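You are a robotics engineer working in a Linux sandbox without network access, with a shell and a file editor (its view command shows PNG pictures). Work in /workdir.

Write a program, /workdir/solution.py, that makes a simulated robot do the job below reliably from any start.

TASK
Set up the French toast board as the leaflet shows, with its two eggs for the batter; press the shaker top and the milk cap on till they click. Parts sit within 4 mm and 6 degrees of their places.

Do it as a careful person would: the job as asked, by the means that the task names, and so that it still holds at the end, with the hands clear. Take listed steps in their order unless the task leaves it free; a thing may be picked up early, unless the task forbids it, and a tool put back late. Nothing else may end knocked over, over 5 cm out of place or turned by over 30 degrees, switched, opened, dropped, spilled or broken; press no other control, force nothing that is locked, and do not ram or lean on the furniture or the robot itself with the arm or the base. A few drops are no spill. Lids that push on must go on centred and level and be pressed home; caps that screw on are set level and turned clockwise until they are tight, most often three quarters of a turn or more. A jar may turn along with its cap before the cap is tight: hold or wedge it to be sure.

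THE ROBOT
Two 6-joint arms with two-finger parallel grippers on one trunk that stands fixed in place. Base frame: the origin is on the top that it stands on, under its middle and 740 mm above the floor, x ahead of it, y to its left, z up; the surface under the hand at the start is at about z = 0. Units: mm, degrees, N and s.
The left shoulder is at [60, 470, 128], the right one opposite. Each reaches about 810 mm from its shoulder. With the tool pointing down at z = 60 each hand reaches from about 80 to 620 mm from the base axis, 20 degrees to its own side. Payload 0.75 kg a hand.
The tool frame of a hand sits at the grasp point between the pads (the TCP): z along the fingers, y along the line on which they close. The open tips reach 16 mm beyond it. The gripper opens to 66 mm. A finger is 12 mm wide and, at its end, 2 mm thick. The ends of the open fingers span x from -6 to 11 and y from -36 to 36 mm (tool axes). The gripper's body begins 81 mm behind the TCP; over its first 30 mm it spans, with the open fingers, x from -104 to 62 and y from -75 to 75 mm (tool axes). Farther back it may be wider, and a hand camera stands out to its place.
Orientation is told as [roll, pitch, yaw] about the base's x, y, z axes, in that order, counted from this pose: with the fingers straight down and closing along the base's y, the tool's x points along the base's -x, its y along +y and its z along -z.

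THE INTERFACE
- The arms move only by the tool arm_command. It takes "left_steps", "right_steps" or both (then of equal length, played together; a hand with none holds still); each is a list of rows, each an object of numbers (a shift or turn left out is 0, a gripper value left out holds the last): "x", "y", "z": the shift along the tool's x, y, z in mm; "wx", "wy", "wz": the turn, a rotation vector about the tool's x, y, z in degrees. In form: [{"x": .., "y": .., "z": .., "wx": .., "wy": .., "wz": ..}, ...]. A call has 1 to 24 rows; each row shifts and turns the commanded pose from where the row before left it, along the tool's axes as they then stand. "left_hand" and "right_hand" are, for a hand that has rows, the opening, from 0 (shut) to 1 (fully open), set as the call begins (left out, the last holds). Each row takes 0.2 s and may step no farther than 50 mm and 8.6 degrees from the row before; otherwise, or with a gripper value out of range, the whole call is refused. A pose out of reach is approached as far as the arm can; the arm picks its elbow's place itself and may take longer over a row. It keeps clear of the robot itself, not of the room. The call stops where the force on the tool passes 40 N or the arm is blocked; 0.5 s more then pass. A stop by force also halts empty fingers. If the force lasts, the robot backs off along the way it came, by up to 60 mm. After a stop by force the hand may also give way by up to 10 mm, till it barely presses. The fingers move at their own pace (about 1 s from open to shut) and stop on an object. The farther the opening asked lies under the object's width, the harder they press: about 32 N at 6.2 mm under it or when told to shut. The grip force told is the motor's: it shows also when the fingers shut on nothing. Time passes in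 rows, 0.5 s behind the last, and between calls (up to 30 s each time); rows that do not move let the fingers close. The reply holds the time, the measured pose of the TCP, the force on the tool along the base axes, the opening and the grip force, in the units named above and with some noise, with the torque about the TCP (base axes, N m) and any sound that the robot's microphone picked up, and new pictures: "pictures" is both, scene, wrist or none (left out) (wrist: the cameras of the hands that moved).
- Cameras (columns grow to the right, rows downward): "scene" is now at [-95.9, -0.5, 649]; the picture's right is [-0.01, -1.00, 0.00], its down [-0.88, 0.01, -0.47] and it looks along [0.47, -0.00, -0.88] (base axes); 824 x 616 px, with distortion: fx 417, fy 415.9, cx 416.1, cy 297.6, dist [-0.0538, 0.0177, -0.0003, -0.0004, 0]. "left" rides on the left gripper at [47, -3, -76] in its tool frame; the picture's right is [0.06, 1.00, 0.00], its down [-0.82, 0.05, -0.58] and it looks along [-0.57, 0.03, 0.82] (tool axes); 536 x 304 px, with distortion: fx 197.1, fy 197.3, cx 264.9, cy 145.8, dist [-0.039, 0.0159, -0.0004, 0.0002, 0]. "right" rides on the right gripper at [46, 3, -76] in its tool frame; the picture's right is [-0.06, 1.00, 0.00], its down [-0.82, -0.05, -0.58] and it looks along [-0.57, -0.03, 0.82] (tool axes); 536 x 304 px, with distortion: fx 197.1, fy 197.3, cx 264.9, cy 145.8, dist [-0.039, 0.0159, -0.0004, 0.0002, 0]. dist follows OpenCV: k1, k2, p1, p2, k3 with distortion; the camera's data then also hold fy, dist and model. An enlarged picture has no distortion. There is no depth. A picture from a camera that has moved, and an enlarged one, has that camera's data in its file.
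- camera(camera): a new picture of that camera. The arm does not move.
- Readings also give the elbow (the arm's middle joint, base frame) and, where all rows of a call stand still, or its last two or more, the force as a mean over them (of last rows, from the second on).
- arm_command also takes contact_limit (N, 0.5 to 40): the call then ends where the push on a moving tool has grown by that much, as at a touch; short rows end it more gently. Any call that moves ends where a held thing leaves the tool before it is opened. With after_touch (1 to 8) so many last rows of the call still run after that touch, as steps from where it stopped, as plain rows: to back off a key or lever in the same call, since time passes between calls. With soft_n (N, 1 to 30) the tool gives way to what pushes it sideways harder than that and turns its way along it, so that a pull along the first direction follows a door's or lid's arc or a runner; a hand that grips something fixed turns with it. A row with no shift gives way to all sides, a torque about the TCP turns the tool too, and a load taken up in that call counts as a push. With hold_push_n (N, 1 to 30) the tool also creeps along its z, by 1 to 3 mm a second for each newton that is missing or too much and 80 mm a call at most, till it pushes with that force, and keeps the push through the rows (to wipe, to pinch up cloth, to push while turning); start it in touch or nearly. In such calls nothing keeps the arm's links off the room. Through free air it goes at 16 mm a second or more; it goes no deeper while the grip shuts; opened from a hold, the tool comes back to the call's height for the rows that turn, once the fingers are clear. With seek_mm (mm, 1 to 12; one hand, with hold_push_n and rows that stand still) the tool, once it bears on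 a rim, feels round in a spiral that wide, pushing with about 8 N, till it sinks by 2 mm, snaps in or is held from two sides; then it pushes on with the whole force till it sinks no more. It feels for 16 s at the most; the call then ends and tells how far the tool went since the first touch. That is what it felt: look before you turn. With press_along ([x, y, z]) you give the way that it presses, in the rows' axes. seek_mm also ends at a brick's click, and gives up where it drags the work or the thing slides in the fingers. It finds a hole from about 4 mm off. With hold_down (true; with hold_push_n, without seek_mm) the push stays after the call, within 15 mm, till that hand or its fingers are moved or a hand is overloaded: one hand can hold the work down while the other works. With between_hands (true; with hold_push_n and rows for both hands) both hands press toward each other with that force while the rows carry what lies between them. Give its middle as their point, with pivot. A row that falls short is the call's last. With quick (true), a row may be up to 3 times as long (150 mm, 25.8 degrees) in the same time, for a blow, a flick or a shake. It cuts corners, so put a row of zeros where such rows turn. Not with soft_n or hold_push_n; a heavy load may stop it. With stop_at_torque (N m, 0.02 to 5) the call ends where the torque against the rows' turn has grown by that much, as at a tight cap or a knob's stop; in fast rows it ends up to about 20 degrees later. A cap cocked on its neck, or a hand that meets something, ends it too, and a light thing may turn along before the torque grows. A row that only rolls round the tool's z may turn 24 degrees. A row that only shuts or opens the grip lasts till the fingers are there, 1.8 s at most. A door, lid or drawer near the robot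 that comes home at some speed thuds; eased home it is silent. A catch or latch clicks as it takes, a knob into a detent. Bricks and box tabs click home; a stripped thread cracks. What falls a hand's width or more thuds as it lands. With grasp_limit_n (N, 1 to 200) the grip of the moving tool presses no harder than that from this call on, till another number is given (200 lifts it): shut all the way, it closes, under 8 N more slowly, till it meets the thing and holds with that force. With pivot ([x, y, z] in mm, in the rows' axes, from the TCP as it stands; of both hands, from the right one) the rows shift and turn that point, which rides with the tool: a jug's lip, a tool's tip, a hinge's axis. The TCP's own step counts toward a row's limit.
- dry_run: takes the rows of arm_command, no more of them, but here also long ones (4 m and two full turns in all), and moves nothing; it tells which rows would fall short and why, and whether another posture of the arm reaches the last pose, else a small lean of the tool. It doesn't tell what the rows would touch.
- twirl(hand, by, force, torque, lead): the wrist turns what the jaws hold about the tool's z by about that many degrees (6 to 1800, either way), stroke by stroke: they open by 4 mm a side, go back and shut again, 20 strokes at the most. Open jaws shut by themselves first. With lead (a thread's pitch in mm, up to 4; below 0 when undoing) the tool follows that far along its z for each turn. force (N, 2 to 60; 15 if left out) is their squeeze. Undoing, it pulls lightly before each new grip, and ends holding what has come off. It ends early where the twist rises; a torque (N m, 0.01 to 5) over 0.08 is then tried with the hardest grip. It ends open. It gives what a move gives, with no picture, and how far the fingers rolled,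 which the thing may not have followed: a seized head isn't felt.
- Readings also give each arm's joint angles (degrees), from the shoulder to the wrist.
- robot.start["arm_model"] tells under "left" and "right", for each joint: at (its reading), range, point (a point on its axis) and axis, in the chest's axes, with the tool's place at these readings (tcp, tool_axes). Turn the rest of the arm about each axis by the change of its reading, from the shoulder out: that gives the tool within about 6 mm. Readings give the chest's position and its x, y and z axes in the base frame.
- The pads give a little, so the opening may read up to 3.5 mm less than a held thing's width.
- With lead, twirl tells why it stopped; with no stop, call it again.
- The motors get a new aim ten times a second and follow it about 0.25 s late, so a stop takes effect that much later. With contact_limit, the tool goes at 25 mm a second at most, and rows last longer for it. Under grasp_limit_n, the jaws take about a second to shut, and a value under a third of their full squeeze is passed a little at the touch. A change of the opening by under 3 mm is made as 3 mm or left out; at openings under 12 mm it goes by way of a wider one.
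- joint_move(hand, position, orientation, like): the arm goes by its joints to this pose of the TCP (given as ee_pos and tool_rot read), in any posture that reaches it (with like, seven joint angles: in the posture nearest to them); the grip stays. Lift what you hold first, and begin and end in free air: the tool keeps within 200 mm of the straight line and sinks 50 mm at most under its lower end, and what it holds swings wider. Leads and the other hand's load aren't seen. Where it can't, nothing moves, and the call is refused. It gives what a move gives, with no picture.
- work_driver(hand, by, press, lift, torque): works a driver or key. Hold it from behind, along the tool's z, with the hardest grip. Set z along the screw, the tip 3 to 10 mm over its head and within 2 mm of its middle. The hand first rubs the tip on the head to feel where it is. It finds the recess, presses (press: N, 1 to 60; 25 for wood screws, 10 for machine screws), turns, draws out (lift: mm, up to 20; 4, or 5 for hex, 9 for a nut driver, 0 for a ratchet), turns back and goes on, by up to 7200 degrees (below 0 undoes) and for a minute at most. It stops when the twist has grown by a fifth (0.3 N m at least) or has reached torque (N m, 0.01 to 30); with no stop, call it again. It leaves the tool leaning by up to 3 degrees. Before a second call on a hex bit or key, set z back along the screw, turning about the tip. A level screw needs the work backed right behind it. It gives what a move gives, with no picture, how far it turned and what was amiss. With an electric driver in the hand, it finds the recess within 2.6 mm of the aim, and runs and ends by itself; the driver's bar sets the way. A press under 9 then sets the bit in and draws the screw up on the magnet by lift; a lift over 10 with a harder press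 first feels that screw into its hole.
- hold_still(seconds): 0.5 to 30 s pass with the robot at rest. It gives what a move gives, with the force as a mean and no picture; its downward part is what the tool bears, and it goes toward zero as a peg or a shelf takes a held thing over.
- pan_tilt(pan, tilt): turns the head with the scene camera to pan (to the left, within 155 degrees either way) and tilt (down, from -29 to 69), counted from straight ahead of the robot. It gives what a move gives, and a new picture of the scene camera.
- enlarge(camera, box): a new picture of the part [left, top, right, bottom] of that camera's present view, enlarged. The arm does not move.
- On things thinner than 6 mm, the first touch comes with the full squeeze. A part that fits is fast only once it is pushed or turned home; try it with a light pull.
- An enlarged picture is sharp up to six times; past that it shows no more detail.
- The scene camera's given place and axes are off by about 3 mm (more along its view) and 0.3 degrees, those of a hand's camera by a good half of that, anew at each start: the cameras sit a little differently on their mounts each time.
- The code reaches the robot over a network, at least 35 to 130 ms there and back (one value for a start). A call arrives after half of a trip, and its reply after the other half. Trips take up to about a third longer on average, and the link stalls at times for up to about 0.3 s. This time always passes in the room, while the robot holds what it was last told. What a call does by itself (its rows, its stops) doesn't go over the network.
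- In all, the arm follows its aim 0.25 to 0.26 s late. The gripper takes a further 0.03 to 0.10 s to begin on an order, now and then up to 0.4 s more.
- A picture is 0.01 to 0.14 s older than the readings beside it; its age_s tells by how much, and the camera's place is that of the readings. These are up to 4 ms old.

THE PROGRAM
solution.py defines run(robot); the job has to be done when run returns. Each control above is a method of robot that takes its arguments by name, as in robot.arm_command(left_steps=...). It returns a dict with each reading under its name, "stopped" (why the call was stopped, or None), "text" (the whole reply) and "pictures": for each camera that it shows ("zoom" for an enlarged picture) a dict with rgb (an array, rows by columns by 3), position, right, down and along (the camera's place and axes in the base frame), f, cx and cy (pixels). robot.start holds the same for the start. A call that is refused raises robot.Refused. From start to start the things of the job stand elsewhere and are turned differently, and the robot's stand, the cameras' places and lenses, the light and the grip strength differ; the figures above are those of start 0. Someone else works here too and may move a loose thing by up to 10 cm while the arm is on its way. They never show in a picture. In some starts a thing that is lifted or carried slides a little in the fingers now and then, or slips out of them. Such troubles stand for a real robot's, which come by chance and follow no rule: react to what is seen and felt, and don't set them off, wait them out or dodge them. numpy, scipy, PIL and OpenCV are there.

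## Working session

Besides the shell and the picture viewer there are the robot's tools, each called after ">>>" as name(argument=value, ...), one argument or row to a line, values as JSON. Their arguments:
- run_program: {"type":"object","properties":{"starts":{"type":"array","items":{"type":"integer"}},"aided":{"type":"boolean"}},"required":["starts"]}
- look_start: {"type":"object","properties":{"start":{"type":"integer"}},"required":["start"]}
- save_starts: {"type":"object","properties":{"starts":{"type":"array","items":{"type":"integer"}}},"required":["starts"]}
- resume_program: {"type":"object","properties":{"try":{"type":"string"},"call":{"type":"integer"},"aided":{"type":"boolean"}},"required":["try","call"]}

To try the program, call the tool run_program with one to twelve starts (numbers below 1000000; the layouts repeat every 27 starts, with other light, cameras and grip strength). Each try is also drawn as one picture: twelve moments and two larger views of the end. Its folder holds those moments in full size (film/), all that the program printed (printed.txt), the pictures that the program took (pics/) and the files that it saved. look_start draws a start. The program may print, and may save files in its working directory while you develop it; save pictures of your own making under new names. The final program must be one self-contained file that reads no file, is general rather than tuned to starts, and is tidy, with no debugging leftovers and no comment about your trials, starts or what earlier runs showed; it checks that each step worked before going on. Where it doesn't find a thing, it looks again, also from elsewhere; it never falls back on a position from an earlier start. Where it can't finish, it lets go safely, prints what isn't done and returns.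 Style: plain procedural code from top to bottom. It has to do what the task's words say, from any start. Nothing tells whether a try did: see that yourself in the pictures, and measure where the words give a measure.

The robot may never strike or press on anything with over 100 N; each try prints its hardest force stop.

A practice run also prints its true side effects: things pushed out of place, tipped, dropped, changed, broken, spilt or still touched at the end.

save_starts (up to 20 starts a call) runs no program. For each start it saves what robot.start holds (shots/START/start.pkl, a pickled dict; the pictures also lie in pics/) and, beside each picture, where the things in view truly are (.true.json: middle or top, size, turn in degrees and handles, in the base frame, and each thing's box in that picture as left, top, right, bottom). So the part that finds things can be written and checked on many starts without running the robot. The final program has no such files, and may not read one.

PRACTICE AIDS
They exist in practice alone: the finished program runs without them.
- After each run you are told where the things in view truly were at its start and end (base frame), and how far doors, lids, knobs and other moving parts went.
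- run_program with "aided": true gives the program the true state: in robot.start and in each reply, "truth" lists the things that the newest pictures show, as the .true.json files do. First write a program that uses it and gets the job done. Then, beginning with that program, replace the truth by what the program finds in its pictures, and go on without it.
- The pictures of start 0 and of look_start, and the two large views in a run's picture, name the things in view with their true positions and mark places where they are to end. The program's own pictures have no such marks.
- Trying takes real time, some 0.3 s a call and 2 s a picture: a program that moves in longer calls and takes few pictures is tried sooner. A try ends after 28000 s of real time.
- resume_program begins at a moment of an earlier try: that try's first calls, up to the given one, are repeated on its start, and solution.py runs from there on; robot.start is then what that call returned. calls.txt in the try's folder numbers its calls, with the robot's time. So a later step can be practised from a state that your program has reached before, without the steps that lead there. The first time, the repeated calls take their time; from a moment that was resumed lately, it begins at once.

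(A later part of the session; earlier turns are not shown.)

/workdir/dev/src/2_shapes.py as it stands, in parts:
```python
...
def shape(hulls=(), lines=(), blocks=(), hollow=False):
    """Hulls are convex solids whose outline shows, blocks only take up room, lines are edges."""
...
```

```bash
cd /workdir/runs/017_start3; awk -F'[][]' '$2>=385 && $2<=447' debug.txt | cut -c1-200; awk -F'[][]' '$2>=580 && $2<=643' debug.txt | cut -c1-200
```

```text
[385]   cal right share 0.81 n 179 d [ 0.2  0.3  0.3  0.  -0.   0.1] off [-0.4  0.1  0.2  1.1 -0.2 -0.9]
[385]   fit spot shaker 1 share 0.77 n 213 d [-0.4 -0.   0.1  0.1  0.2 -0. ] [ 399.1 -391.1    4.8] yaw 69.4 tilt 0.3 | e-t [-3.7 -3.   0.3] yaw -111.0 tilt 0 z 4.0
[386]     go 2 miss [-0.8 -0.2 -1.  -0.3  0.2  0.1] z 89.8 F [-2.9 -1.2 -1.3]
[387]     go 2 miss [-0.2  1.1 -0.6  0.1  0.   0.2] z 90.2 F [-0.6  0.8 -1.4]
[388]     go 2 miss [-0.   0.7 -0.4  0.1 -0.1  0.2] z 90.4 F [ 0.3  0.9 -1.4]
[389]   fingers (0, 200) gap 32.7 force 32.7
[390]     go 5 part-goal [ 148.2 -327.6   18.    -0.4    0.4  -19.2] F [ 0.   0.7 -3.6] gap 32.7
[392]     go 23 part-goal [  1.2  -0.9 150.5   0.   -0.   -0.3] F [-2.  -4.7 -3.8] gap 32.7
[394]   cal right share 0.81 n 336 d [ 0.3 -0.7  0.  -0.1 -0.  -0. ] off [-0.4  0.1  0.2  1.1 -0.3 -0.9]
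[395]   fit check_hold shaker 2 share 0.70 n 576 d [-0.8  1.7 -1.6  0.3 -0.1  0.8] [248.8 -62.2 164.9] yaw 89.4 tilt 0.5 | e-t [-3.4 -1.5 -0.6] yaw -91.0 tilt 0 z 165.0
[395]   fit check_hold shaker 2 share 0.70 n 576 d [-0.8  1.7 -1.6  0.3 -0.1  0.9] [248.8 -62.2 164.9] yaw 89.4 tilt 0.4 | e-t [-3.4 -1.5 -0.6] yaw -91.0 tilt 0 z 165.0
[395]   fit check_hold shaker 2 share 0.70 n 576 d [-0.  0.  0. -0. -0. -0.] [248.8 -62.2 164.9] yaw 89.4 tilt 0.4 | e-t [-3.4 -1.5 -0.6] yaw -91.0 tilt 0 z 165.0
[396]     go 17 part-goal [-0.4  3.2 29.6  0.5 -0.3  0.2] F [ 0.4  0.1 -0.2] gap 32.7
[397]     go 2 part-goal [-0.4  0.1 25.2  0.1 -0.   0.3] F [-0.3  0.8  0. ] gap 32.7
[399]   cal right share 0.88 n 261 d [-0.2  0.5 -0.  -0.  -0.   0. ] off [-0.4  0.1  0.3  1.2 -0.3 -0.8]
[400]   fit check_hold shaker 2 share 0.75 n 492 d [-0.2 -0.1  0.9 -0.4  0.2 -0.1] [247.8 -65.5  41.8] yaw 89.0 tilt 0.4 | e-t [-4.  -1.3  0.3] yaw -91.0 tilt 0 z 42.0
[401]     go 2 part-goal [-0.  -1.5 21.9 -0.2  0.   0.2] F [ 0.2  1.1 -0.8] gap 32.7
[402]     go 2 part-goal [ 0.9 -0.1 19.3  0.  -0.1 -0.3] F [ 1.  -0.3 -0.2] gap 32.7
[403]     go 2 part-goal [-0.2  0.1 15.3 -0.   0.1 -0. ] F [ 0.  -0.1 -0.9] gap 32.7
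[404]     go 2 part-goal [ 0.1  0.  14.1 -0.1  0.   0.1] F [-0.4  0.2  6.3] gap 32.7
[405]     go 2 part-goal [ 0.3  0.2 14.2  0.3 -0.3 -0. ] F [ 0.7 -0.1  6.8] gap 32.7
[406]     go 2 part-goal [ 0.2  0.1 14.1  0.2 -0.1  0.2] F [-1.5 -2.   7.8] gap 32.7
[407]     go 2 part-goal [ 0.3  0.3 14.1 -0.  -0.1  0.2] F [-1.7 -2.5  8.1] gap 32.7
[408]     go 1 part-goal [ 0.5  0.4 14.1  0.  -0.1  0.2] F [ 1.   1.6 -0.1] gap 32.7
[408]   LOWER 14.1
[409]     go 3 part-goal [-1.1 -3.3 20.2 -1.   0.4  0. ] F [-0.3  0.7 -4. ] gap 32.7
[410]     go 2 part-goal [ 0.4  0.1 24.4 -0.1  0.  -0.2] F [-0.7  0.5 -2.8] gap 32.7
[412]   cal right share 0.88 n 256 d [ 0.1 -0.2 -0.  -0.1 -0.   0. ] off [-0.4  0.1  0.2  1.2 -0.4 -0.8]
[413]   fit check_hold shaker 2 share 0.78 n 486 d [ 0.1 -0.3  0.7 -0.1  0.2 -0. ] [248.9 -64.1  41.5] yaw 88.6 tilt 0.2 | e-t [-4. -2.  0.] yaw -92.0 tilt 0 z 41.0
[414]     go 2 part-goal [ 1.6  2.1 23.9  0.5 -0.2  0.3] F [0.6 3.2 0.1] gap 32.7
[415]     go 2 part-goal [ 0.6  0.4 23.8  0.1  0.1 -0.3] F [-0.5  0.2 -1.4] gap 32.7
[416]     go 2 part-goal [ 2.4  1.4 22.8  0.4 -0.4 -0.2] F [ 1.2  1.7 -0.7] gap 32.7
[417]     go 2 part-goal [-0.3  0.1 21.   0.2  0.1  0.4] F [ 0.8  0.8 -0.2] gap 32.7
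[418]     go 2 part-goal [-0.4  0.1 20.8  0.2  0.1  0. ] F [0.3 1.  0.3] gap 32.7
[419]     go 2 part-goal [ 1.6 -0.2 18.8  0.2 -0.3 -0.1] F [ 0.6  0.9 -0.3] gap 32.7
[420]     go 2 part-goal [-0.7  1.1 18.2  0.3 -0.  -0. ] F [0.3 0.9 0.2] gap 32.7
[421]     go 2 part-goal [-0.4 -0.1 15.7  0.  -0.2  0.2] F [-0.7  0.3  0. ] gap 32.7
[422]     go 2 part-goal [ 0.2  2.2 14.7  0.4 -0.2  0.1] F [0.1 0.9 5.9] gap 32.7
[423]     go 2 part-goal [ 0.2  2.2 14.7  0.4 -0.2  0.1] F [-0.3  1.1  6.3] gap 32.7
[424]     go 2 part-goal [ 0.1  2.2 14.7  0.4 -0.2  0.1] F [0.7 2.7 9.7] gap 32.7
[425]     go 2 part-goal [ 0.1  2.1 14.7  0.4 -0.2  0.1] F [-0.8  1.8  7.1] gap 32.7
[426]     go 1 part-goal [-0.3 -0.7 14.3 -0.2 -0.1 -0. ] F [-1.3 -2.4 -2.5] gap 32.7
[426]   LOWER 14.7
[427]     go 3 part-goal [-1.2 -1.9 21.6 -0.7  0.3 -0.1] F [-0.1  0.  -3.4] gap 32.7
[428]     go 2 part-goal [-0.1  2.4 26.1  0.4  0.   0. ] F [ 1.   2.6 -1.9] gap 32.7
[429]     go 2 part-goal [ 0.5  0.8 26.2  0.1 -0.1  0. ] F [ 2.1  3.8 -1.4] gap 32.7
[431]   cal right share 0.88 n 260 d [-0.   0.2 -0.2 -0.   0.   0. ] off [-0.4  0.1  0.3  1.2 -0.3 -0.8]
[432]   fit check_hold shaker 2 share 0.66 n 490 d [-0.5  0.3 -0.8  0.2 -0.5 -0.1] [249.2 -63.5  41.6] yaw 88.8 tilt 0.7 | e-t [-4.2 -1.7  0.1] yaw -91.0 tilt 1 z 41.0
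[432]   fit check_hold shaker 2 share 0.66 n 490 d [-0.5  0.3 -0.8  0.2 -0.5 -0.1] [249.2 -63.5  41.6] yaw 88.8 tilt 0.7 | e-t [-4.2 -1.7  0.1] yaw -91.0 tilt 1 z 41.0
[432]   fit check_hold shaker 2 share 0.66 n 490 d [-0.  0. -0. -0. -0.  0.] [249.2 -63.5  41.6] yaw 88.8 tilt 0.7 | e-t [-4.2 -1.7  0.1] yaw -91.0 tilt 1 z 41.0
[433]     go 2 part-goal [ 0.6 -0.1 25.6  0.2 -0.2  0.1] F [-0.1  0.5 -1.7] gap 32.7
[434]     go 2 part-goal [ 1.   0.6 25.2  0.5 -0.3  0.1] F [0.7 0.5 0.1] gap 32.7
[435]     go 2 part-goal [-0.2 -1.3 22.8 -0.1 -0.  -0.1] F [-0.3 -1.4 -0.6] gap 32.7
[436]     go 2 part-goal [ 0.4  1.2 21.4  0.3 -0.  -0.2] F [-0.5  0.5  0.8] gap 32.7
[437]     go 2 part-goal [ 0.9  0.3 19.4  0.  -0.2 -0.1] F [-0.5 -0.9 -0.6] gap 32.7
[438]     go 2 part-goal [-0.5  1.3 16.6  0.2  0.1  0. ] F [-0.3  0.8 -0.5] gap 32.7
[439]     go 2 part-goal [-0.3 -0.8 14.1 -0.2  0.   0.1] F [0.5 0.8 4.8] gap 32.7
[440]     go 2 part-goal [-0.1 -0.3 14.  -0.  -0.1  0. ] F [-0.6  0.6 10.4] gap 32.7
[441]     go 2 part-goal [-0.2 -0.3  9.8 -0.1 -0.   0. ] F [ 0.5 -0.1  0.9] gap 32.7
[442]     go 2 part-goal [ 0.2  0.3  6.7 -0.1 -0.   0.2] F [-0.6  0.5 -0.5] gap 32.7
[443]     go 2 part-goal [-1.   0.6  2.6  0.1  0.2  0.1] F [ 0.2  0.  -1.1] gap 32.7
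[444]     go 2 part-goal [-0.4  0.3  0.4 -0.1  0.1  0.1] F [-1.2 -0.3  6.2] gap 32.7
[445]     go 2 part-goal [-0.3  0.7  0.3  0.3 -0.1 -0. ] F [-0.7 -0.2  9.4] gap 32.7
[446]     go 2 part-goal [-0.2  0.8  0.3  0.3 -0.1 -0.1] F [-0.9 -0.2  9.6] gap 32.7
[447]     go 1 part-goal [-0.1  0.8  0.3  0.3 -0.1  0.1] F [-1.1 -2.1 -0.9] gap 32.7
[447]   LOWER 0.3
[580] SURVEY boa 0.80/985 tra 0.89/527 tra 0.87/461 tub 0.94/395 tub 0.95/433 van 0.66/189 cap 0.94/90 sha 0.80/207 mil 0.64/75 egg 0.64/82 egg 0.64/82 for 0.79/394 top 0.88/163
[580] SEAT vanilla [   1.1   -0.3    0.5    0.3   -0.  -179.7] True False
[580] PLAN fork left gap 36 tilt 52 q [ 49.  18. 127. -33.  80. 162.] -> [  76.   46.   54.  -12.   45. -159.] 2.0s total 760s pics 163
[581]   fingers (36,) gap 35.9 force 0.0
[584]   cal left share 0.74 n 93 d [ 0.   0.1  0.4  0.  -0.1  0. ] off [ 0.6 -0.2  0.1 -1.5 -0.4  1.4]
[584]   fit spot fork 1 share 0.87 n 42 d [ 1.5 -0.5 -0.8 -0.  -0.  -0.4] [279.2 455.8  17.4] yaw 0.2 tilt 90.0 | e-t [-2.8 -2.2 -0.5] yaw 180.0 tilt 90 z 9.0
[585]     go 2 miss [-0.2  0.1 -0.2 -0.  -0.1 -0. ] z 69.5 F [-0.6  0.   0.8]
[586]     go 2 miss [ 0.5 -0.2 -0.2 -0.  -0.1 -0. ] z 66.5 F [ 1.1 -0.7  0.8]
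[588]   cal left share 0.72 n 99 d [-0.1 -0.   0.1 -0.  -0.   0. ] off [ 0.6 -0.2  0.1 -1.5 -0.4  1.4]
[588]   fit spot fork 1 share 0.80 n 47 d [ 0.1 -0.5  0.1 -0.  -0.  -0.2] [279.5 455.3  17.6] yaw 0.1 tilt 90.0 | e-t [-2.9 -2.7 -0.4] yaw 180.0 tilt 90 z 9.0
[589]     go 11 miss [ 0.2  0.2  0.7 -0.1 -0.   0. ] z 28.6 F [0.3 0.  1.5]
[591]   cal left share 0.53 n 67 d [-0.  -0.  -0.3 -0.  -0.   0. ] off [ 0.6 -0.2  0.2 -1.5 -0.4  1.4]
[591]   fit spot fork 1 share 0.78 n 107 d [-0.5  1.6  0.8 -0.3  0.   0.2] [278.8 456.9  18.1] yaw 2.0 tilt 89.7 | e-t [-3.3 -1.1  0.6] yaw 180.0 tilt 90 z 9.0
[592]     go 2 miss [ 0.3 -0.5 -0.8  0.2 -0.  -0.4] z 24.9 F [ 0.5 -1.1  0.7]
[593]   fingers (0, 200) gap 18.1 force 33.6
[594]     go 19 part-goal [ 27.  639.1 163.7  88.3  19.8 -18.7] F [-0.1  0.9 -5.6] gap 18.1
[601]     go 125 part-goal [ -0.3   1.1 107.1  -0.    0.2   0. ] F [ 1.2 -5.1  1.3] gap 13.2
[603]   cal left share 0.77 n 219 d [-0.3 -0.7  0.7 -0.1 -0.  -0.1] off [ 0.5 -0.2  0.2 -1.5 -0.3  1.4]
[604]   fit check_hold fork 2 share 0.67 n 216 d [-0.6  0.8  0.7  1.3  0.8 -0.2] [ 244.9 -178.9  127. ] yaw 103.8 tilt 1.8 | e-t [-4.4 -2.   0.9] yaw -75.0 tilt 3 z 126.0
[604]   fit check_hold fork 2 share 0.61 n 224 d [-0.   1.3 -0.8  2.1  0.2  1.5] [ 245.9 -177.9  125.5] yaw 105.5 tilt 2.2 | e-t [-4.3 -2.2 -0.6] yaw -75.0 tilt 3 z 126.0
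[604]   fit check_hold fork 2 share 0.70 n 215 d [-0.6 -0.3  1.5 -0.7  0.7 -1.7] [ 244.8 -178.7  127. ] yaw 103.8 tilt 1.8 | e-t [-4.5 -2.   0.9] yaw -75.0 tilt 3 z 126.0
[605]     go 7 part-goal [-0.8  1.  63.2  0.5 -0.1  0. ] F [ 2. -9.  1.] gap 13.2
[607]   cal left share 0.76 n 234 d [-0.4 -0.2 -0.3 -0.  -0.  -0.1] off [ 0.5 -0.2  0.1 -1.5 -0.3  1.4]
[608]   fit check_hold fork 2 share 0.77 n 228 d [-0.2  0.4  0.   0.5  0.2  0.1] [ 245.3 -180.5   83.6] yaw 104.1 tilt 1.0 | e-t [-3.5 -2.   0.6] yaw -75.0 tilt 2 z 83.0
[609]     go 2 part-goal [-1.5 -0.9 60.2 -0.2 -0.  -0.3] F [ 1.5 -8.1  0.9] gap 13.2
[610]     go 2 part-goal [-1.2 -1.1 60.1 -0.2  0.  -0.1] F [-1.2  1.9  0.2] gap 13.2
[611]     go 2 part-goal [-0.3 -0.6 58.6 -0.2  0.  -0. ] F [ 0.8 -3.   0.1] gap 13.2
[612]     go 2 part-goal [-0.3 -0.5 56.3 -0.2 -0.  -0.1] F [ 1.4 -4.5  1.2] gap 13.2
[613]     go 2 part-goal [-0.2  1.1 54.8  0.3  0.   0.1] F [-0.4  2.3 -1.5] gap 13.2
[614]     go 2 part-goal [ 0.6 -0.8 55.5 -0.3 -0.1  0. ] F [-0.2 -1.7  0.6] gap 13.2
[615]     go 2 part-goal [-0.   0.1 51.8 -0.  -0.1 -0. ] F [ 1.1 -2.   0.8] gap 13.2
[616]     go 2 part-goal [-0.1 -0.7 48.8 -0.3 -0.  -0.2] F [ 0.4 -2.7  0.3] gap 13.2
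[617]     go 2 part-goal [-0.4 -0.7 46.5 -0.3 -0.  -0.2] F [ 2.  -2.4  0.1] gap 13.2
[618]     go 2 part-goal [-0.2 -0.3 45.6 -0.2 -0.  -0.1] F [-0.4  1.3  0. ] gap 13.2
[619]     go 2 part-goal [-0.4  0.1 44.6 -0.  -0.1 -0.2] F [ 0.3 -2.2  1.4] gap 13.2
[620]     go 2 part-goal [-0.8 -0.4 43.3 -0.2  0.3  0.3] F [-1.7  4.5 -0.1] gap 13.2
[621]     go 2 part-goal [ 0.5 -0.6 41.  -0.2  0.   0.1] F [ 0.1 -1.5  0.4] gap 13.2
[622]     go 2 part-goal [ 0.5  0.2 40.3 -0.  -0.1  0.1] F [-0.3  1.1  0.8] gap 13.2
[623]     go 2 part-goal [ 0.9 -0.  36.5 -0.1 -0.2  0.2] F [ 0.1 -2.6  0.8] gap 13.2
[624]     go 2 part-goal [-0.9 -0.3 34.3  0.1 -0.1 -0. ] F [-0.8  0.6  0.4] gap 13.2
[625]     go 2 part-goal [-0.3  0.2 29.3  0.   0.  -0. ] F [ 0.1 -2.4  1.1] gap 13.2
[626]     go 2 part-goal [-0.2 -0.4 27.1 -0.2 -0.  -0. ] F [ 0.6 -1.3  0.7] gap 13.2
[627]     go 2 part-goal [-0.4  0.6 23.9  0.2  0.2  0.1] F [-1.2  1.5  0.3] gap 13.2
[628]     go 2 part-goal [ 0.7 -1.  24.5 -0.3 -0.1  0.2] F [-0.4  0.5  0.3] gap 13.2
[629]     go 2 part-goal [ 0.1  0.3 20.1  0.   0.   0. ] F [-1.3  2.8  0.5] gap 13.2
[630]     go 2 part-goal [ 0.1  0.2 17.   0.1 -0.1 -0. ] F [ 0.2 -0.7  1.1] gap 13.2
[631]     go 2 part-goal [ 0.2  0.2 14.8  0.  -0.2 -0.2] F [-0.9 -0.9  1.2] gap 13.2
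[632]     go 2 part-goal [ 0.2 -0.1 12.  -0.2 -0.  -0.2] F [-0.1 -0.2  1. ] gap 13.2
[633]     go 2 part-goal [ 0.7 -0.3 11.2 -0.1 -0.1  0.1] F [0. 2. 1.] gap 13.2
[634]     go 2 part-goal [ 0.8 -1.1 11.  -0.3 -0.2 -0. ] F [-0.1  0.   3.2] gap 13.2
[635]     go 2 part-goal [ 0.8 -1.3 11.  -0.4 -0.2 -0. ] F [-0.1  0.   5.8] gap 13.2
[636]     go 2 part-goal [ 0.9 -1.5 11.  -0.4 -0.2 -0. ] F [ 1.4 -1.1  7.1] gap 13.2
[637]     go 1 part-goal [-0.7  0.4 11.7  0.3  0.  -0.1] F [ 0.1  2.5 -0.4] gap 13.2
[637]   LOWER 10.9
[638]   fingers (36,) gap 36.2 force 0.2
[639]     go 5 miss [ 0.5  1.7 -3.1  0.5  0.1 -0.3] z 138.9 F [-0.8  5.4 -1. ]
[641]   cal left share 0.85 n 319 d [-0.1 -0.4 -0.6  0.  -0.1 -0. ] off [ 0.5 -0.3  0.2 -1.4 -0.2  1.4]
[643]   fit measure fork 2 share 0.43 n 458 d [ 0.2 -1.7 -0.8 -1.8 -0.1 -3.9] [ 245.7 -185.2   30.9] yaw 99.9 tilt 1.5 | e-t [-4.3 -0.9  0.8] yaw -72.0 tilt 0 z 30.0
```

```bash
cd /workdir/runs/017_start9; grep -E "PLAN|SEAT|LOWER|SOUND|PRINT|STOP|END|fit measure" debug.txt | cut -c1-190 | tail -n 42; ls ../017_start3/o06[4-9]*_cal.jpg ../017_start3/o05[89]*
```

```text
[264] PLAN milk right gap 57 tilt 0 q [ 36.  -0. 113.   0.  68. -25.] -> [  66.   38.   53.    0.   90. -155.] 4.6s total 387s pics 87
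[303]   LOWER 13.2
[317]   LOWER 0.3
[323]   fit measure milk 2 share 0.83 n 370 d [-0.1  0.8 -3.5 -0.2  0.1 -0.7] [280.4  16.2  16.4] yaw 84.8 tilt 0.2 | e-t [ 4.5 -1.7  0.4] yaw 69.0 tilt 0 z 16.0
[326] SEAT milk [ -0.1  -1.8   0.4  -0.2   0.3 179.2] True False
[326] PLAN cap right gap 63 tilt 22 q [ 72.  -3. 143.  11.  61.  19.] -> [ 58.  31.  65.  22.  78. 104.] 0.5s total 465s pics 101
[367]   LOWER 0.4
[373]   fit measure cap 2 share 0.99 n 290 d [-0.1  1.2 -0.1 -0.1 -0.2  0.2] [280.4  16.8 118.7] yaw -95.1 tilt 0.2 | e-t [ 5.4 -1.2  0.9] yaw 13.0 tilt 0 z 118.0
[376] SEAT cap [   0.4    0.3    0.9   -0.1   -0.3 -179.9] True False
[394]   LOWER -1.1
[402] SOUND snap F [0.8, -2.3, 18.1] [0.4, -0.4, 1.0]
[408]   fit measure cap 2 share 0.96 n 294 d [ 0.1 -0.2 -0.9 -0.   0.1  0. ] [280.5  16.6 117.9] yaw -95.1 tilt 0.2 | e-t [ 4.5 -1.4  1.1] yaw 12.0 tilt 0 z 117.0
[411] SEAT cap [   0.2    0.2   -0.    -0.1   -0.2 -179.8] True True
[411] PLAN shaker right gap 56 tilt 0 q [ 24.  -5. 124.   0.  62. -21.] -> [63. 24. 82.  0. 75. 21.] 0.6s total 566s pics 119
[445]   LOWER 14.6
[464]   LOWER 14.5
[477]   LOWER 14.9
[490]   LOWER 0.2
[496] PRINT Setback: the shaker doesn't go in
[499] PLAN shaker right gap 56 tilt 0 q [ 24.  -5. 124.  -0.  62. -21.] -> [63. 24. 81.  0. 75. 21.] 0.6s total 677s pics 134
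[532]   LOWER 14.3
[548]   LOWER 14.3
[559]   LOWER 20.1
[572]   LOWER 0.2
[578] PRINT Setback: the shaker doesn't go in
[581] PLAN shaker right gap 56 tilt 0 q [ 24.  -5. 124.  -0.  62. -21.] -> [63. 24. 81.  0. 75. 21.] 0.5s total 780s pics 149
[624]   LOWER 0.0
[630]   fit measure shaker 2 share 0.88 n 537 d [ 0.1 -0.6  0.2  0.1  0.  -0.1] [275.8 -60.3  16.1] yaw -4.3 tilt 0.3 | e-t [ 4.7 -1.5 -0.4] yaw -94.0 tilt 0 z 16.0
[633] SEAT shaker [ 0.5 -0.4  0.1  0.3  0.2 90.1] True False
[633] PLAN top right gap 62 tilt 12 q [ 52.  -4. 139. -12.  36.  46.] -> [65. 16. 93. -6. 60. 26.] 0.7s total 846s pics 161
[656] PRINT Setback: the top is not in the hand as it should be
[694] SEAT tub [104.  -15.2  13.7  -0.1   0.3 118.3] False False
[694] PLAN tub left gap 32 tilt 13 q [ 57.  29.  76.   0.  62. -99.] -> [ 59.  24.  88. -15.  62. -29.] 0.4s total 947s pics 205
[737]   LOWER 3.1
[743]   fit measure tub 2 share 0.79 n 706 d [ 0.5  1.8 -3.2 -0.6  0.4  1. ] [400.   80.   16.6] yaw 86.6 tilt 0.8 | e-t [ 5.1 -2.5  1.1] yaw -93.0 tilt 0 z 16.0
[770] SEAT tub [   0.1   -0.4    0.6    1.3   -0.2 -179. ] True False
[796] PLAN tub left gap 32 tilt 34 q [  17.   -4.  134.   44.   44. -127.] -> [ 52.  38.  67.  30.  58. -98.] 0.7s total 1104s pics 249
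[805] PRINT Setback: the tub is not where it was
[851] PLAN tub left gap 32 tilt 34 q [  20.   -7.  138.   45.   38. -119.] -> [ 52.  38.  68.  30.  58. -98.] 0.7s total 1187s pics 279
[860] PRINT Setback: the tub is not where it was
[906] PRINT Not done: tub, top, vanilla, fork
[906] END 1297s pics 309
../017_start3/o0584_cal.jpg
../017_start3/o0584_fit.jpg
../017_start3/o0588_cal.jpg
../017_start3/o0588_fit.jpg
../017_start3/o0591_cal.jpg
../017_start3/o0591_fit.jpg
../017_start3/o0641_cal.jpg
../017_start3/o0673_cal.jpg
../017_start3/o0676_cal.jpg
../017_start3/o0679_cal.jpg
../017_start3/o0682_cal.jpg
../017_start3/o0686_cal.jpg
../017_start3/o0689_cal.jpg
../017_start3/o0692_cal.jpg
../017_start3/o0695_cal.jpg
```

```bash
cd /workdir/runs/017_start9; awk -F'[][]' '($2>=437 && $2<=446) || ($2>=524 && $2<=533)|| ($2>=633 && $2<=657)' debug.txt | cut -c1-200; ls pics | sed -n '1,5p;330,345p'
```

```text
[437]     go 2 part-goal [ 0.4  0.6 22.7  0.3 -0.3  0.2] F [ 0.1  1.7 -0.1] gap 32.8
[438]     go 2 part-goal [ 0.6  0.6 21.8  0.2 -0.3  0.2] F [-0.5 -1.3 -1. ] gap 32.8
[439]     go 2 part-goal [ 0.7  1.1 21.   0.3 -0.3  0.1] F [ 0.4  0.3 -0.1] gap 32.8
[440]     go 2 part-goal [-0.8 -1.6 16.4 -0.5  0.2  0.1] F [-1.6 -2.2 -1.8] gap 32.8
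[441]     go 2 part-goal [ 0.5  1.4 14.7  0.1 -0.1 -0. ] F [0.3 1.  5.4] gap 32.8
[442]     go 2 part-goal [ 0.4  1.5 14.7  0.3 -0.   0.1] F [0.9 1.8 8.2] gap 32.8
[443]     go 2 part-goal [ 0.4  1.5 14.7  0.3 -0.   0.1] F [-0.7  0.7  8.9] gap 32.8
[444]     go 2 part-goal [ 0.5  1.5 14.6  0.3 -0.1  0.1] F [-0.6  0.3  9.5] gap 32.8
[445]     go 1 part-goal [-0.9 -1.1 15.1 -0.1  0.1 -0.2] F [-0.8 -4.1 -2.5] gap 32.8
[445]   LOWER 14.6
[446]     go 3 part-goal [-0.3 -1.1 22.  -0.5  0.2 -0.1] F [-1.2 -1.  -3.4] gap 32.8
[524]   fit check_hold shaker 2 share 0.80 n 549 d [ 0.1 -0.1 -0.1  0.   0.   0.4] [275.3 -59.9  40.7] yaw -4.2 tilt 0.1 | e-t [ 5.3 -1.   0.2] yaw -94.0 tilt 0 z 40.0
[525]     go 2 part-goal [-0.8  1.3 21.3  0.1  0.1  0.1] F [-0.4 -0.8 -0.3] gap 32.8
[526]     go 2 part-goal [ 1.2  0.5 17.6  0.2 -0.  -0.1] F [ 0.3  1.3 -0.4] gap 32.8
[527]     go 2 part-goal [ 1.  -1.1 14.7 -0.  -0.  -0.3] F [ 0.8  0.1 -0.2] gap 32.8
[528]     go 2 part-goal [ 1.1 -1.3 14.3 -0.  -0.   0.1] F [ 0.  -0.6  7.9] gap 32.8
[529]     go 2 part-goal [ 1.2 -1.2 14.3  0.  -0.1  0.1] F [-0.3 -3.   8.6] gap 32.8
[530]     go 2 part-goal [ 1.2 -1.  14.3  0.  -0.1 -0.2] F [-1.4 -3.2  9.5] gap 32.8
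[531]     go 2 part-goal [ 1.2 -1.  14.3  0.  -0.1 -0.2] F [-2.1 -6.1  9.1] gap 32.8
[532]     go 1 part-goal [ 0.7 -1.5 14.4 -0.1  0.1  0.2] F [-1.9 -3.4 -1.7] gap 32.8
[532]   LOWER 14.3
[533]     go 3 part-goal [-0.7 -3.2 22.6 -0.7  0.5  0.2] F [ 0.  -0.7 -3.6] gap 32.8
[633] SURVEY boa 0.84/1213 tra 0.91/556 tra 0.46/416 tub 0.94/566 tub 0.94/525 van 0.74/225 cap 0.95/289 sha 0.70/406 mil 0.75/250 egg 0.78/76 egg 0.93/79 for 0.78/403 top 0.68/172
[633] SEAT shaker [ 0.5 -0.4  0.1  0.3  0.2 90.1] True False
[633] PLAN top right gap 62 tilt 12 q [ 52.  -4. 139. -12.  36.  46.] -> [65. 16. 93. -6. 60. 26.] 0.7s total 846s pics 161
[634]   fingers (62,) gap 61.6 force 0.1
[637]   cal right share 0.76 n 198 d [-0.   0.3 -0.1  0.  -0.   0. ] off [-0.2 -0.2 -0.1 -0.1 -0.1  0.7]
[637]   fit spot top 1 share 0.91 n 93 d [-0.1  0.2  0.4  0.   0.  -0. ] [ 257.2 -263.4    4. ] yaw -0.5 tilt 0.0 | e-t [ 4.2 -1.4  0.2] yaw -129.0 tilt 0 z 4.0
[638]     go 2 miss [ 0.1  0.2 -1.2 -0.  -0.1 -0.1] z 69.4 F [0.8 0.5 1. ]
[639]     go 2 miss [-0.3  0.2  0.5  0.1 -0.1  0. ] z 68.1 F [ 0.3 -0.1  2.2]
[641]   cal right share 0.77 n 183 d [ 0.2 -0.1  0.1  0.  -0.  -0. ] off [-0.2 -0.2 -0.1 -0.  -0.1  0.7]
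[641]   fit spot top 1 share 0.96 n 95 d [-0.  -0.1  0.1  0.1  0.   0. ] [ 257.2 -263.5    4.1] yaw -0.5 tilt 0.1 | e-t [ 4.2 -1.5  0.3] yaw -129.0 tilt 0 z 4.0
[642]     go 11 miss [-0.7  0.2  0.6  0.  -0.1  0.6] z 29.2 F [0.  0.9 1.2]
[644]   cal right share 0.64 n 136 d [-0.2  0.2  0.3  0.1 -0.   0. ] off [-0.2 -0.2 -0.1 -0.1 -0.1  0.6]
[644]   fit spot top 1 share 0.89 n 91 d [ 1.1  0.4 -1.4  0.1  0.1  0. ] [ 258.3 -263.1    2.7] yaw -0.5 tilt 0.2 | e-t [ 5.3 -1.2 -1.1] yaw -129.0 tilt 0 z 4.0
[645]     go 2 miss [-0.5  0.1 -0.4 -0.   0.1  0.2] z 23.9 F [-0.3  0.4  1.9]
[646]   fingers (0, 200) gap 44.5 force 33.0
[647]     go 9 part-goal [ -19.8 -206.4  -16.9   -1.     0.8  -27.8] F [ 0.5 -0.5 -5.1] gap 43.7
[648]     go 13 part-goal [ 2.2  0.5 53.8  0.  -0.5  0.1] F [-1.2 -3.3 -0.3] gap 0.0
[650]   cal right share 0.64 n 448 d [ 0.3 -0.4  0.1 -0.1  0.   0. ] off [-0.2 -0.2 -0.1 -0.  -0.1  0.7]
[651]   fit check_hold top 2 share 0.27 n 103 d [ 1.8 -2.7  3.3 -1.   1.4  0. ] [279.1 -62.1 141.7] yaw 25.9 tilt 1.1 | e-t [ 2.2 52.9 64.9] yaw -83.0 tilt 14 z 71.0
[651]   fit check_hold top 2 share 0.33 n 210 d [ -5.6   1.5 -30.9   0.  -13.7   0. ] [275.4 -57.7 108. ] yaw 26.6 tilt 14.2 | e-t [-3.6 57.3 31. ] yaw -83.0 tilt 14 z 71.0
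[651]   fit check_hold top 2 share 0.42 n 225 d [-3.2 -1.3 -1.4  1.3 -1.4  0. ] [272.5 -58.7 106.7] yaw 26.4 tilt 15.7 | e-t [-6.7 56.1 29.6] yaw -83.0 tilt 14 z 71.0
[652]   fingers (62,) gap 62.0 force 0.1
[653]     go 7 miss [-1.9 -0.2 -3.6 -0.1  0.1  0.6] z 206.2 F [-0.1  0.2 -1.8]
[655]   cal right share 0.51 n 636 d [-0.1  0.  -0.1 -0.   0.   0. ] off [-0.2 -0.2 -0.1 -0.1 -0.1  0.7]
[656] PRINT Setback: the top is not in the hand as it should be
000_left.json
000_left.png
000_right.json
000_right.png
000_scene.json
690_zoom.png
693_zoom.json
693_zoom.png
699_zoom.json
699_zoom.png
700_zoom.json
700_zoom.png
705_zoom.json
705_zoom.png
707_zoom.json
707_zoom.png
708_zoom.json
708_zoom.png
709_zoom.json
709_zoom.png
710_zoom.json
```

```bash
cd /workdir/runs/017_start3; rm -f ../../dev/a.png; python - <<'E'
import cv2,numpy as np
fs=['o0584_fit.jpg','o0591_fit.jpg','o0673_cal.jpg','o0676_cal.jpg']
ims=[cv2.imread(f) for f in fs]
cv2.imwrite('/workdir/dev/a.png',np.vstack([np.hstack(ims[:2]),np.hstack(ims[2:])]))
E
```

```text
(no output)
```

View /workdir/dev/a.png

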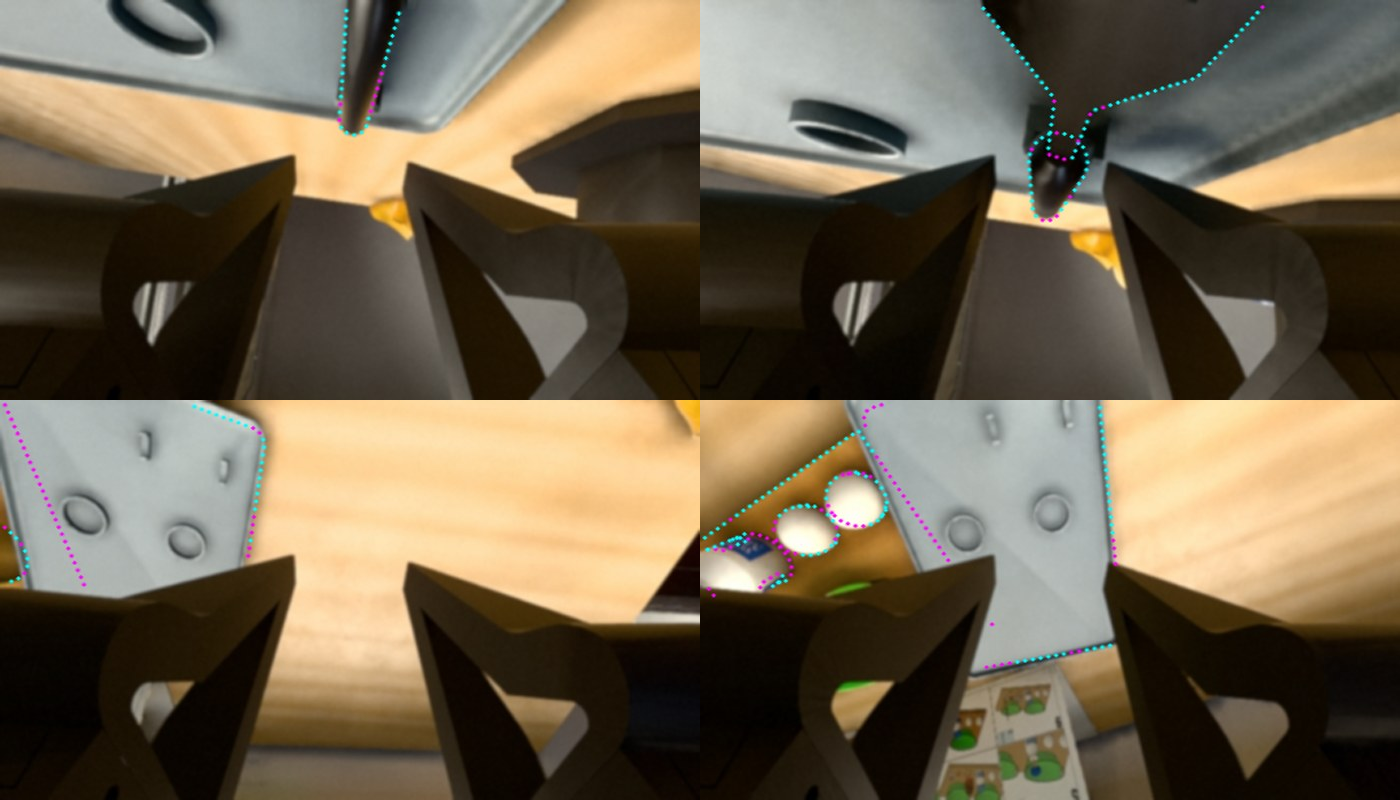

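```bash
cd /workdir/runs/017_start3; grep -h "fingers (0" debug.txt ../017_start9/debug.txt | cut -c1-60 | awk '{printf "%s ", $6}'; echo; grep "fit search milk\|fit spot milk\|fit search van" debug.txt ../017_start9/debug.txt | cut -c1-220; rm -f ../../dev/a.png; n=$(grep "fit search milk" debug.txt | tail -n1 | sed 's/\[\([0-9]*\)\].*/\1/'); m=$(grep "fit spot milk" debug.txt | head -n1 | sed 's/\[\([0-9]*\)\].*/\1/'); python - <<E
import cv2,numpy as np
a=cv2.imread('o%04d_fit.jpg'%$n); b=cv2.imread('o%04d_fit.jpg'%$m); c=cv2.imread('o0643_fit.jpg')
w=c.shape[1]; top=np.hstack([a,b])[:, :w]
cv2.imwrite('/workdir/dev/a.png',np.vstack([top,c[:, :top.shape[1]]]))
E
```

```text
1.1 2.2 40.8 41.0 31.9 40.5 0.0 32.7 39.4 0.0 21.1 18.1 1.2 1.2 41.7 41.7 33.1 40.6 0.0 32.8 32.8 32.8 44.5 2.0 
debug.txt:[26]   fit search vanilla 1 share 0.84 n 214 d [-0.   1.7  0.4  0.   0.  -5.2] [ 375.9 -455.3    4.4] yaw 69.8 tilt 0.0 | e-t [-3.1 -3.3 -0.1] yaw -111.0 tilt 0 z 4.0
debug.txt:[26]   fit search vanilla 1 share 0.86 n 213 d [-0.2  0.2  0.3  0.   0.  -0.2] [ 375.7 -455.1    4.7] yaw 69.6 tilt 0.1 | e-t [-3.3 -3.1  0.2] yaw -111.0 tilt 0 z 4.0
debug.txt:[29]   fit search milk 1 share 0.83 n 279 d [-1.4  0.4  0.5 -0.   0.  -0. ] [ 425.5 -321.7    4.5] yaw 30.0 tilt 0.1 | e-t [-3.4 -2.7  0.5] yaw -111.0 tilt 0 z 4.0
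debug.txt:[29]   fit search milk 1 share 0.88 n 293 d [-0.4  0.2  0.5 -0.   0.  -1.2] [ 425.1 -321.5    5. ] yaw 97.7 tilt 0.1 | e-t [-3.8 -2.4  1. ] yaw -111.0 tilt 0 z 4.0
debug.txt:[245]   fit spot milk 1 share 0.69 n 117 d [-0.5  0.2 -1.  -0.  -0.  -0.1] [ 424.6 -321.4    4. ] yaw 97.6 tilt 0.1 | e-t [-4.3 -2.3  0. ] yaw -111.0 tilt 0 z 4.0
debug.txt:[250]   fit spot milk 1 share 0.66 n 118 d [-0.5  0.7 -0.3 -0.   0.   0. ] [ 424.1 -320.7    3.7] yaw 97.6 tilt 0.1 | e-t [-4.8 -1.6 -0.3] yaw -111.0 tilt 0 z 4.0
debug.txt:[253]   fit spot milk 1 share 0.71 n 157 d [-0.3  0.4 -0.2 -0.  -0.  -0. ] [ 423.8 -320.4    3.5] yaw 97.6 tilt 0.1 | e-t [-5.1 -1.3 -0.5] yaw -111.0 tilt 0 z 4.0
../017_start9/debug.txt:[26]   fit search vanilla 1 share 0.83 n 243 d [-1.2  0.4  0.1  0.   0.  -0.2] [ 332.8 -420.6    4.1] yaw 89.8 tilt 0.0 | e-t [ 4.8 -2.6 -0.4] yaw -90.0 tilt 0 z 4.0
../017_start9/debug.txt:[26]   fit search vanilla 1 share 0.84 n 244 d [-0.1  0.1  0.2  0.   0.  -0. ] [ 332.7 -420.5    4.3] yaw 89.8 tilt 0.0 | e-t [ 4.7 -2.5 -0.2] yaw -90.0 tilt 0 z 4.0
../017_start9/debug.txt:[29]   fit search milk 1 share 0.79 n 342 d [-3.1  1.8  0.4  0.   0.  -0.2] [ 333.8 -278.1    4.4] yaw 164.8 tilt 0.1 | e-t [ 4.8 -2.1  0.4] yaw -90.0 tilt 0 z 4.0
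../017_start9/debug.txt:[29]   fit search milk 1 share 0.87 n 361 d [-0.3  0.2  0.3 -0.   0.  -0.2] [ 333.5 -277.9    4.7] yaw -75.5 tilt 0.1 | e-t [ 4.5 -2.   0.7] yaw -90.0 tilt 0 z 4.0
../017_start9/debug.txt:[268]   fit spot milk 1 share 0.77 n 106 d [ 0.2  0.1  0.1 -0.1 -0.2  0.1] [ 334.  -278.     4.8] yaw -75.3 tilt 0.2 | e-t [ 4.8 -2.   0.8] yaw -90.0 tilt 0 z 4.0
../017_start9/debug.txt:[272]   fit spot milk 1 share 0.77 n 110 d [-0.2 -0.   0.  -0.1 -0.2  0. ] [ 334.1 -278.2    4.8] yaw -75.3 tilt 0.3 | e-t [ 4.8 -2.   0.8] yaw -90.0 tilt 0 z 4.0
../017_start9/debug.txt:[275]   fit spot milk 1 share 0.84 n 141 d [ 0.1 -0.1  0.1  0.   0.   0.1] [ 334.1 -278.3    5. ] yaw -75.2 tilt 0.3 | e-t [ 4.9 -2.2  1. ] yaw -90.0 tilt 0 z 4.0
../017_start9/debug.txt:[685]   fit search vanilla 1 share 0.09 n 225 d [ 1.9  7.7 -0.1  0.   0.   0.2] [ 437.9 -197.3   30.2] yaw 15.2 tilt 0.0 | e-t [-27.1  48.7  30.7] yaw -78.0 tilt 104 z 16.0
../017_start9/debug.txt:[686]   fit search vanilla 1 share 0.12 n 223 d [ 3.9  7.1  0.1  0.  -0.  -0.3] [ 436.9 -197.9   30.4] yaw 59.7 tilt 0.0 | e-t [-28.1  48.1  30.9] yaw -78.0 tilt 104 z 16.0
../017_start9/debug.txt:[687]   fit search vanilla 1 share 0.02 n 206 d [ 2.9 -0.4  0.5 -0.  -0.   0.1] [ 507.9 -157.4    0.5] yaw 75.1 tilt 0.0 | e-t [42.9 88.6  1. ] yaw -78.0 tilt 104 z 16.0
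../017_start9/debug.txt:[762]   fit search vanilla 1 share 0.13 n 223 d [ 3.9  4.9  0.3  0.  -0.  -0. ] [ 436.9 -200.1   30.6] yaw 60.0 tilt 0.0 | e-t [-29.1  45.9  31.1] yaw -78.0 tilt 104 z 16.0
../017_start9/debug.txt:[763]   fit search vanilla 1 share 0.14 n 241 d [ 3.8  6.4  0.2  0.  -0.  -0.1] [ 436.8 -198.5   30.5] yaw 29.9 tilt 0.0 | e-t [-29.2  47.5  31. ] yaw -78.0 tilt 104 z 16.0
../017_start9/debug.txt:[764]   fit search vanilla 1 share 0.09 n 207 d [ 3.7 -0.2  0.6  0.  -0.   0.6] [ 508.7 -157.2    0.6] yaw 75.6 tilt 0.0 | e-t [42.7 88.8  1.1] yaw -78.0 tilt 104 z 16.0
../017_start9/debug.txt:[779]   fit search vanilla 1 share 0.05 n 26 d [-0.5  0.  -0.1 -0.   0.  -0. ] [ 459.5 -172.    -0.1] yaw 15.0 tilt 0.0 | e-t [-6.5 74.   0.4] yaw -78.0 tilt 104 z 16.0
../017_start9/debug.txt:[779]   fit search vanilla 1 share 0.07 n 37 d [-0.2  0.1 -0.   0.  -0.  -0. ] [ 423.8 -117.9   30.3] yaw 135.0 tilt 0.0 | e-t [-42.2 128.1  30.8] yaw -78.0 tilt 104 z 16.0
../017_start9/debug.txt:[789]   fit search vanilla 1 share 0.31 n 43 d [-2.3  2.5 -0.1  0.   0.  -0. ] [ 472.6 -256.5   -0.1] yaw 75.0 tilt 0.0 | e-t [  6.6 -10.5   0.4] yaw -78.0 tilt 104 z 16.0
../017_start9/debug.txt:[789]   fit search vanilla 1 share 0.33 n 42 d [-0.4 -0.  -0.  -0.  -0.   0.4] [ 480.6 -256.    -0. ] yaw 30.4 tilt 0.0 | e-t [ 14.6 -10.    0.5] yaw -78.0 tilt 104 z 16.0
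../017_start9/debug.txt:[789]   fit search vanilla 1 share 0.11 n 42 d [ 0.2 -0.8 -0.  -0.   0.   0. ] [ 511.2 -202.8   -0. ] yaw 90.0 tilt 0.0 | e-t [45.2 43.2  0.5] yaw -78.0 tilt 104 z 16.0
../017_start9/debug.txt:[792]   fit search vanilla 1 share 0.18 n 53 d [ 0.6 -3.2  0.1 -0.  -0.   0.3] [ 469.6 -241.2    0.1] yaw 0.3 tilt 0.0 | e-t [3.6 4.8 0.6] yaw -78.0 tilt 104 z 16.0
../017_start9/debug.txt:[795]   fit search vanilla 1 share 0.38 n 58 d [ 1.2 -1.4  0.2 -0.  -0.  -0.1] [ 461.2 -251.4    0.2] yaw 119.9 tilt 0.0 | e-t [-4.8 -5.4  0.7] yaw -78.0 tilt 104 z 16.0
../017_start9/debug.txt:[824]   fit search vanilla 1 share 0.08 n 236 d [ 4.2  8.1  0.2  0.  -0.   0.2] [ 437.2 -196.9   30.5] yaw 45.2 tilt 0.0 | e-t [-28.8  49.1  31. ] yaw -78.0 tilt 104 z 16.0
../017_start9/debug.txt:[825]   fit search vanilla 1 share 0.06 n 206 d [ 1.  -0.1  0.2 -0.  -0.  -0.1] [ 506.  -157.1    0.2] yaw 74.9 tilt 0.0 | e-t [40.  88.9  0.7] yaw -78.0 tilt 104 z 16.0
../017_start9/debug.txt:[834]   fit search vanilla 1 share 0.20 n 25 d [-0.3 -0.5  0.1 -0.  -0.   0. ] [ 456.7 -169.5    0.1] yaw 45.0 tilt 0.0 | e-t [-9.3 76.5  0.6] yaw -78.0 tilt 104 z 16.0
../017_start9/debug.txt:[834]   fit search vanilla 1 share 0.10 n 37 d [-0.1 -0.3  0.1 -0.   0.   0. ] [ 423.9 -118.3   30.4] yaw 120.0 tilt 0.0 | e-t [-42.1 127.7  30.9] yaw -78.0 tilt 104 z 16.0
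../017_start9/debug.txt:[844]   fit search vanilla 1 share 0.30 n 42 d [ 1.4 -0.1  0.2  0.   0.  -0.3] [ 479.4 -256.1    0.2] yaw -0.3 tilt 0.0 | e-t [ 13.4 -10.1   0.7] yaw -78.0 tilt 104 z 16.0
../017_start9/debug.txt:[844]   fit search vanilla 1 share 0.29 n 41 d [ 0.1 -1.4 -0.1 -0.  -0.  -0. ] [ 481.1 -257.4   -0.1] yaw 60.0 tilt 0.0 | e-t [ 15.1 -11.4   0.4] yaw -78.0 tilt 104 z 16.0
../017_start9/debug.txt:[844]   fit search vanilla 1 share 0.22 n 40 d [ 0.1 -0.8 -0.  -0.  -0.   0. ] [ 511.1 -202.8   -0. ] yaw 135.0 tilt 0.0 | e-t [45.1 43.2  0.5] yaw -78.0 tilt 104 z 16.0
../017_start9/debug.txt:[847]   fit search vanilla 1 share 0.13 n 52 d [ 0.6 -3.3  0.1 -0.  -0.  -0.2] [ 469.6 -241.3    0.1] yaw -0.2 tilt 0.0 | e-t [3.6 4.7 0.6] yaw -78.0 tilt 104 z 16.0
../017_start9/debug.txt:[850]   fit search vanilla 1 share 0.40 n 60 d [ 1.4 -1.2  0.2 -0.  -0.  -0.1] [ 461.4 -251.2    0.2] yaw 119.9 tilt 0.0 | e-t [-4.6 -5.2  0.7] yaw -78.0 tilt 104 z 16.0
../017_start9/debug.txt:[879]   fit search vanilla 1 share 0.08 n 236 d [ 4.   8.   0.1  0.  -0.   0.3] [ 437.  -197.    30.4] yaw 45.3 tilt 0.0 | e-t [-29.   49.   30.9] yaw -78.0 tilt 104 z 16.0
../017_start9/debug.txt:[880]   fit search vanilla 1 share 0.03 n 206 d [ 2.4 -0.1  0.4 -0.  -0.  -0.2] [ 507.4 -157.1    0.4] yaw 74.8 tilt 0.0 | e-t [41.4 88.9  0.9] yaw -78.0 tilt 104 z 16.0
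../017_start9/debug.txt:[889]   fit search vanilla 1 share 0.16 n 24 d [-0.2  0.1 -0.1  0.  -0.  -0. ] [ 459.8 -171.9   -0.1] yaw 45.0 tilt 0.0 | e-t [-6.2 74.1  0.4] yaw -78.0 tilt 104 z 16.0
../017_start9/debug.txt:[889]   fit search vanilla 1 share 0.18 n 36 d [-0.7 -1.   0.1 -0.   0.  -0. ] [ 423.3 -119.    30.4] yaw 105.0 tilt 0.0 | e-t [-42.7 127.   30.9] yaw -78.0 tilt 104 z 16.0
../017_start9/debug.txt:[899]   fit search vanilla 1 share 0.35 n 43 d [-0.4  0.9  0.  -0.   0.  -0.1] [ 474.6 -252.1    0. ] yaw 149.9 tilt 0.0 | e-t [ 8.6 -6.1  0.5] yaw -78.0 tilt 104 z 16.0
../017_start9/debug.txt:[899]   fit search vanilla 1 share 0.39 n 42 d [-0.3  1.7  0.   0.  -0.   0. ] [ 480.7 -254.3    0. ] yaw 90.0 tilt 0.0 | e-t [14.7 -8.3  0.5] yaw -78.0 tilt 104 z 16.0
../017_start9/debug.txt:[899]   fit search vanilla 1 share 0.31 n 39 d [-0.1 -1.  -0.1 -0.   0.   0.1] [ 510.9 -203.    -0.1] yaw 105.1 tilt 0.0 | e-t [44.9 43.   0.4] yaw -78.0 tilt 104 z 16.0
../017_start9/debug.txt:[902]   fit search vanilla 1 share 0.25 n 54 d [-0.6 -4.1 -0.  -0.   0.   0.6] [ 465.4 -245.1   -0. ] yaw 150.6 tilt 0.0 | e-t [-0.6  0.9  0.5] yaw -78.0 tilt 104 z 16.0
../017_start9/debug.txt:[902]   fit search vanilla 1 share 0.15 n 54 d [-0.2 -2.  -0.  -0.  -0.  -0. ] [ 468.8 -240.    -0. ] yaw -0.0 tilt 0.0 | e-t [2.8 6.  0.5] yaw -78.0 tilt 104 z 16.0
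../017_start9/debug.txt:[905]   fit search vanilla 1 share 0.37 n 52 d [ 0.6 -2.2  0.  -0.  -0.   0.1] [ 457.6 -252.2    0. ] yaw 105.1 tilt 0.0 | e-t [-8.4 -6.2  0.5] yaw -78.0 tilt 104 z 16.0
```

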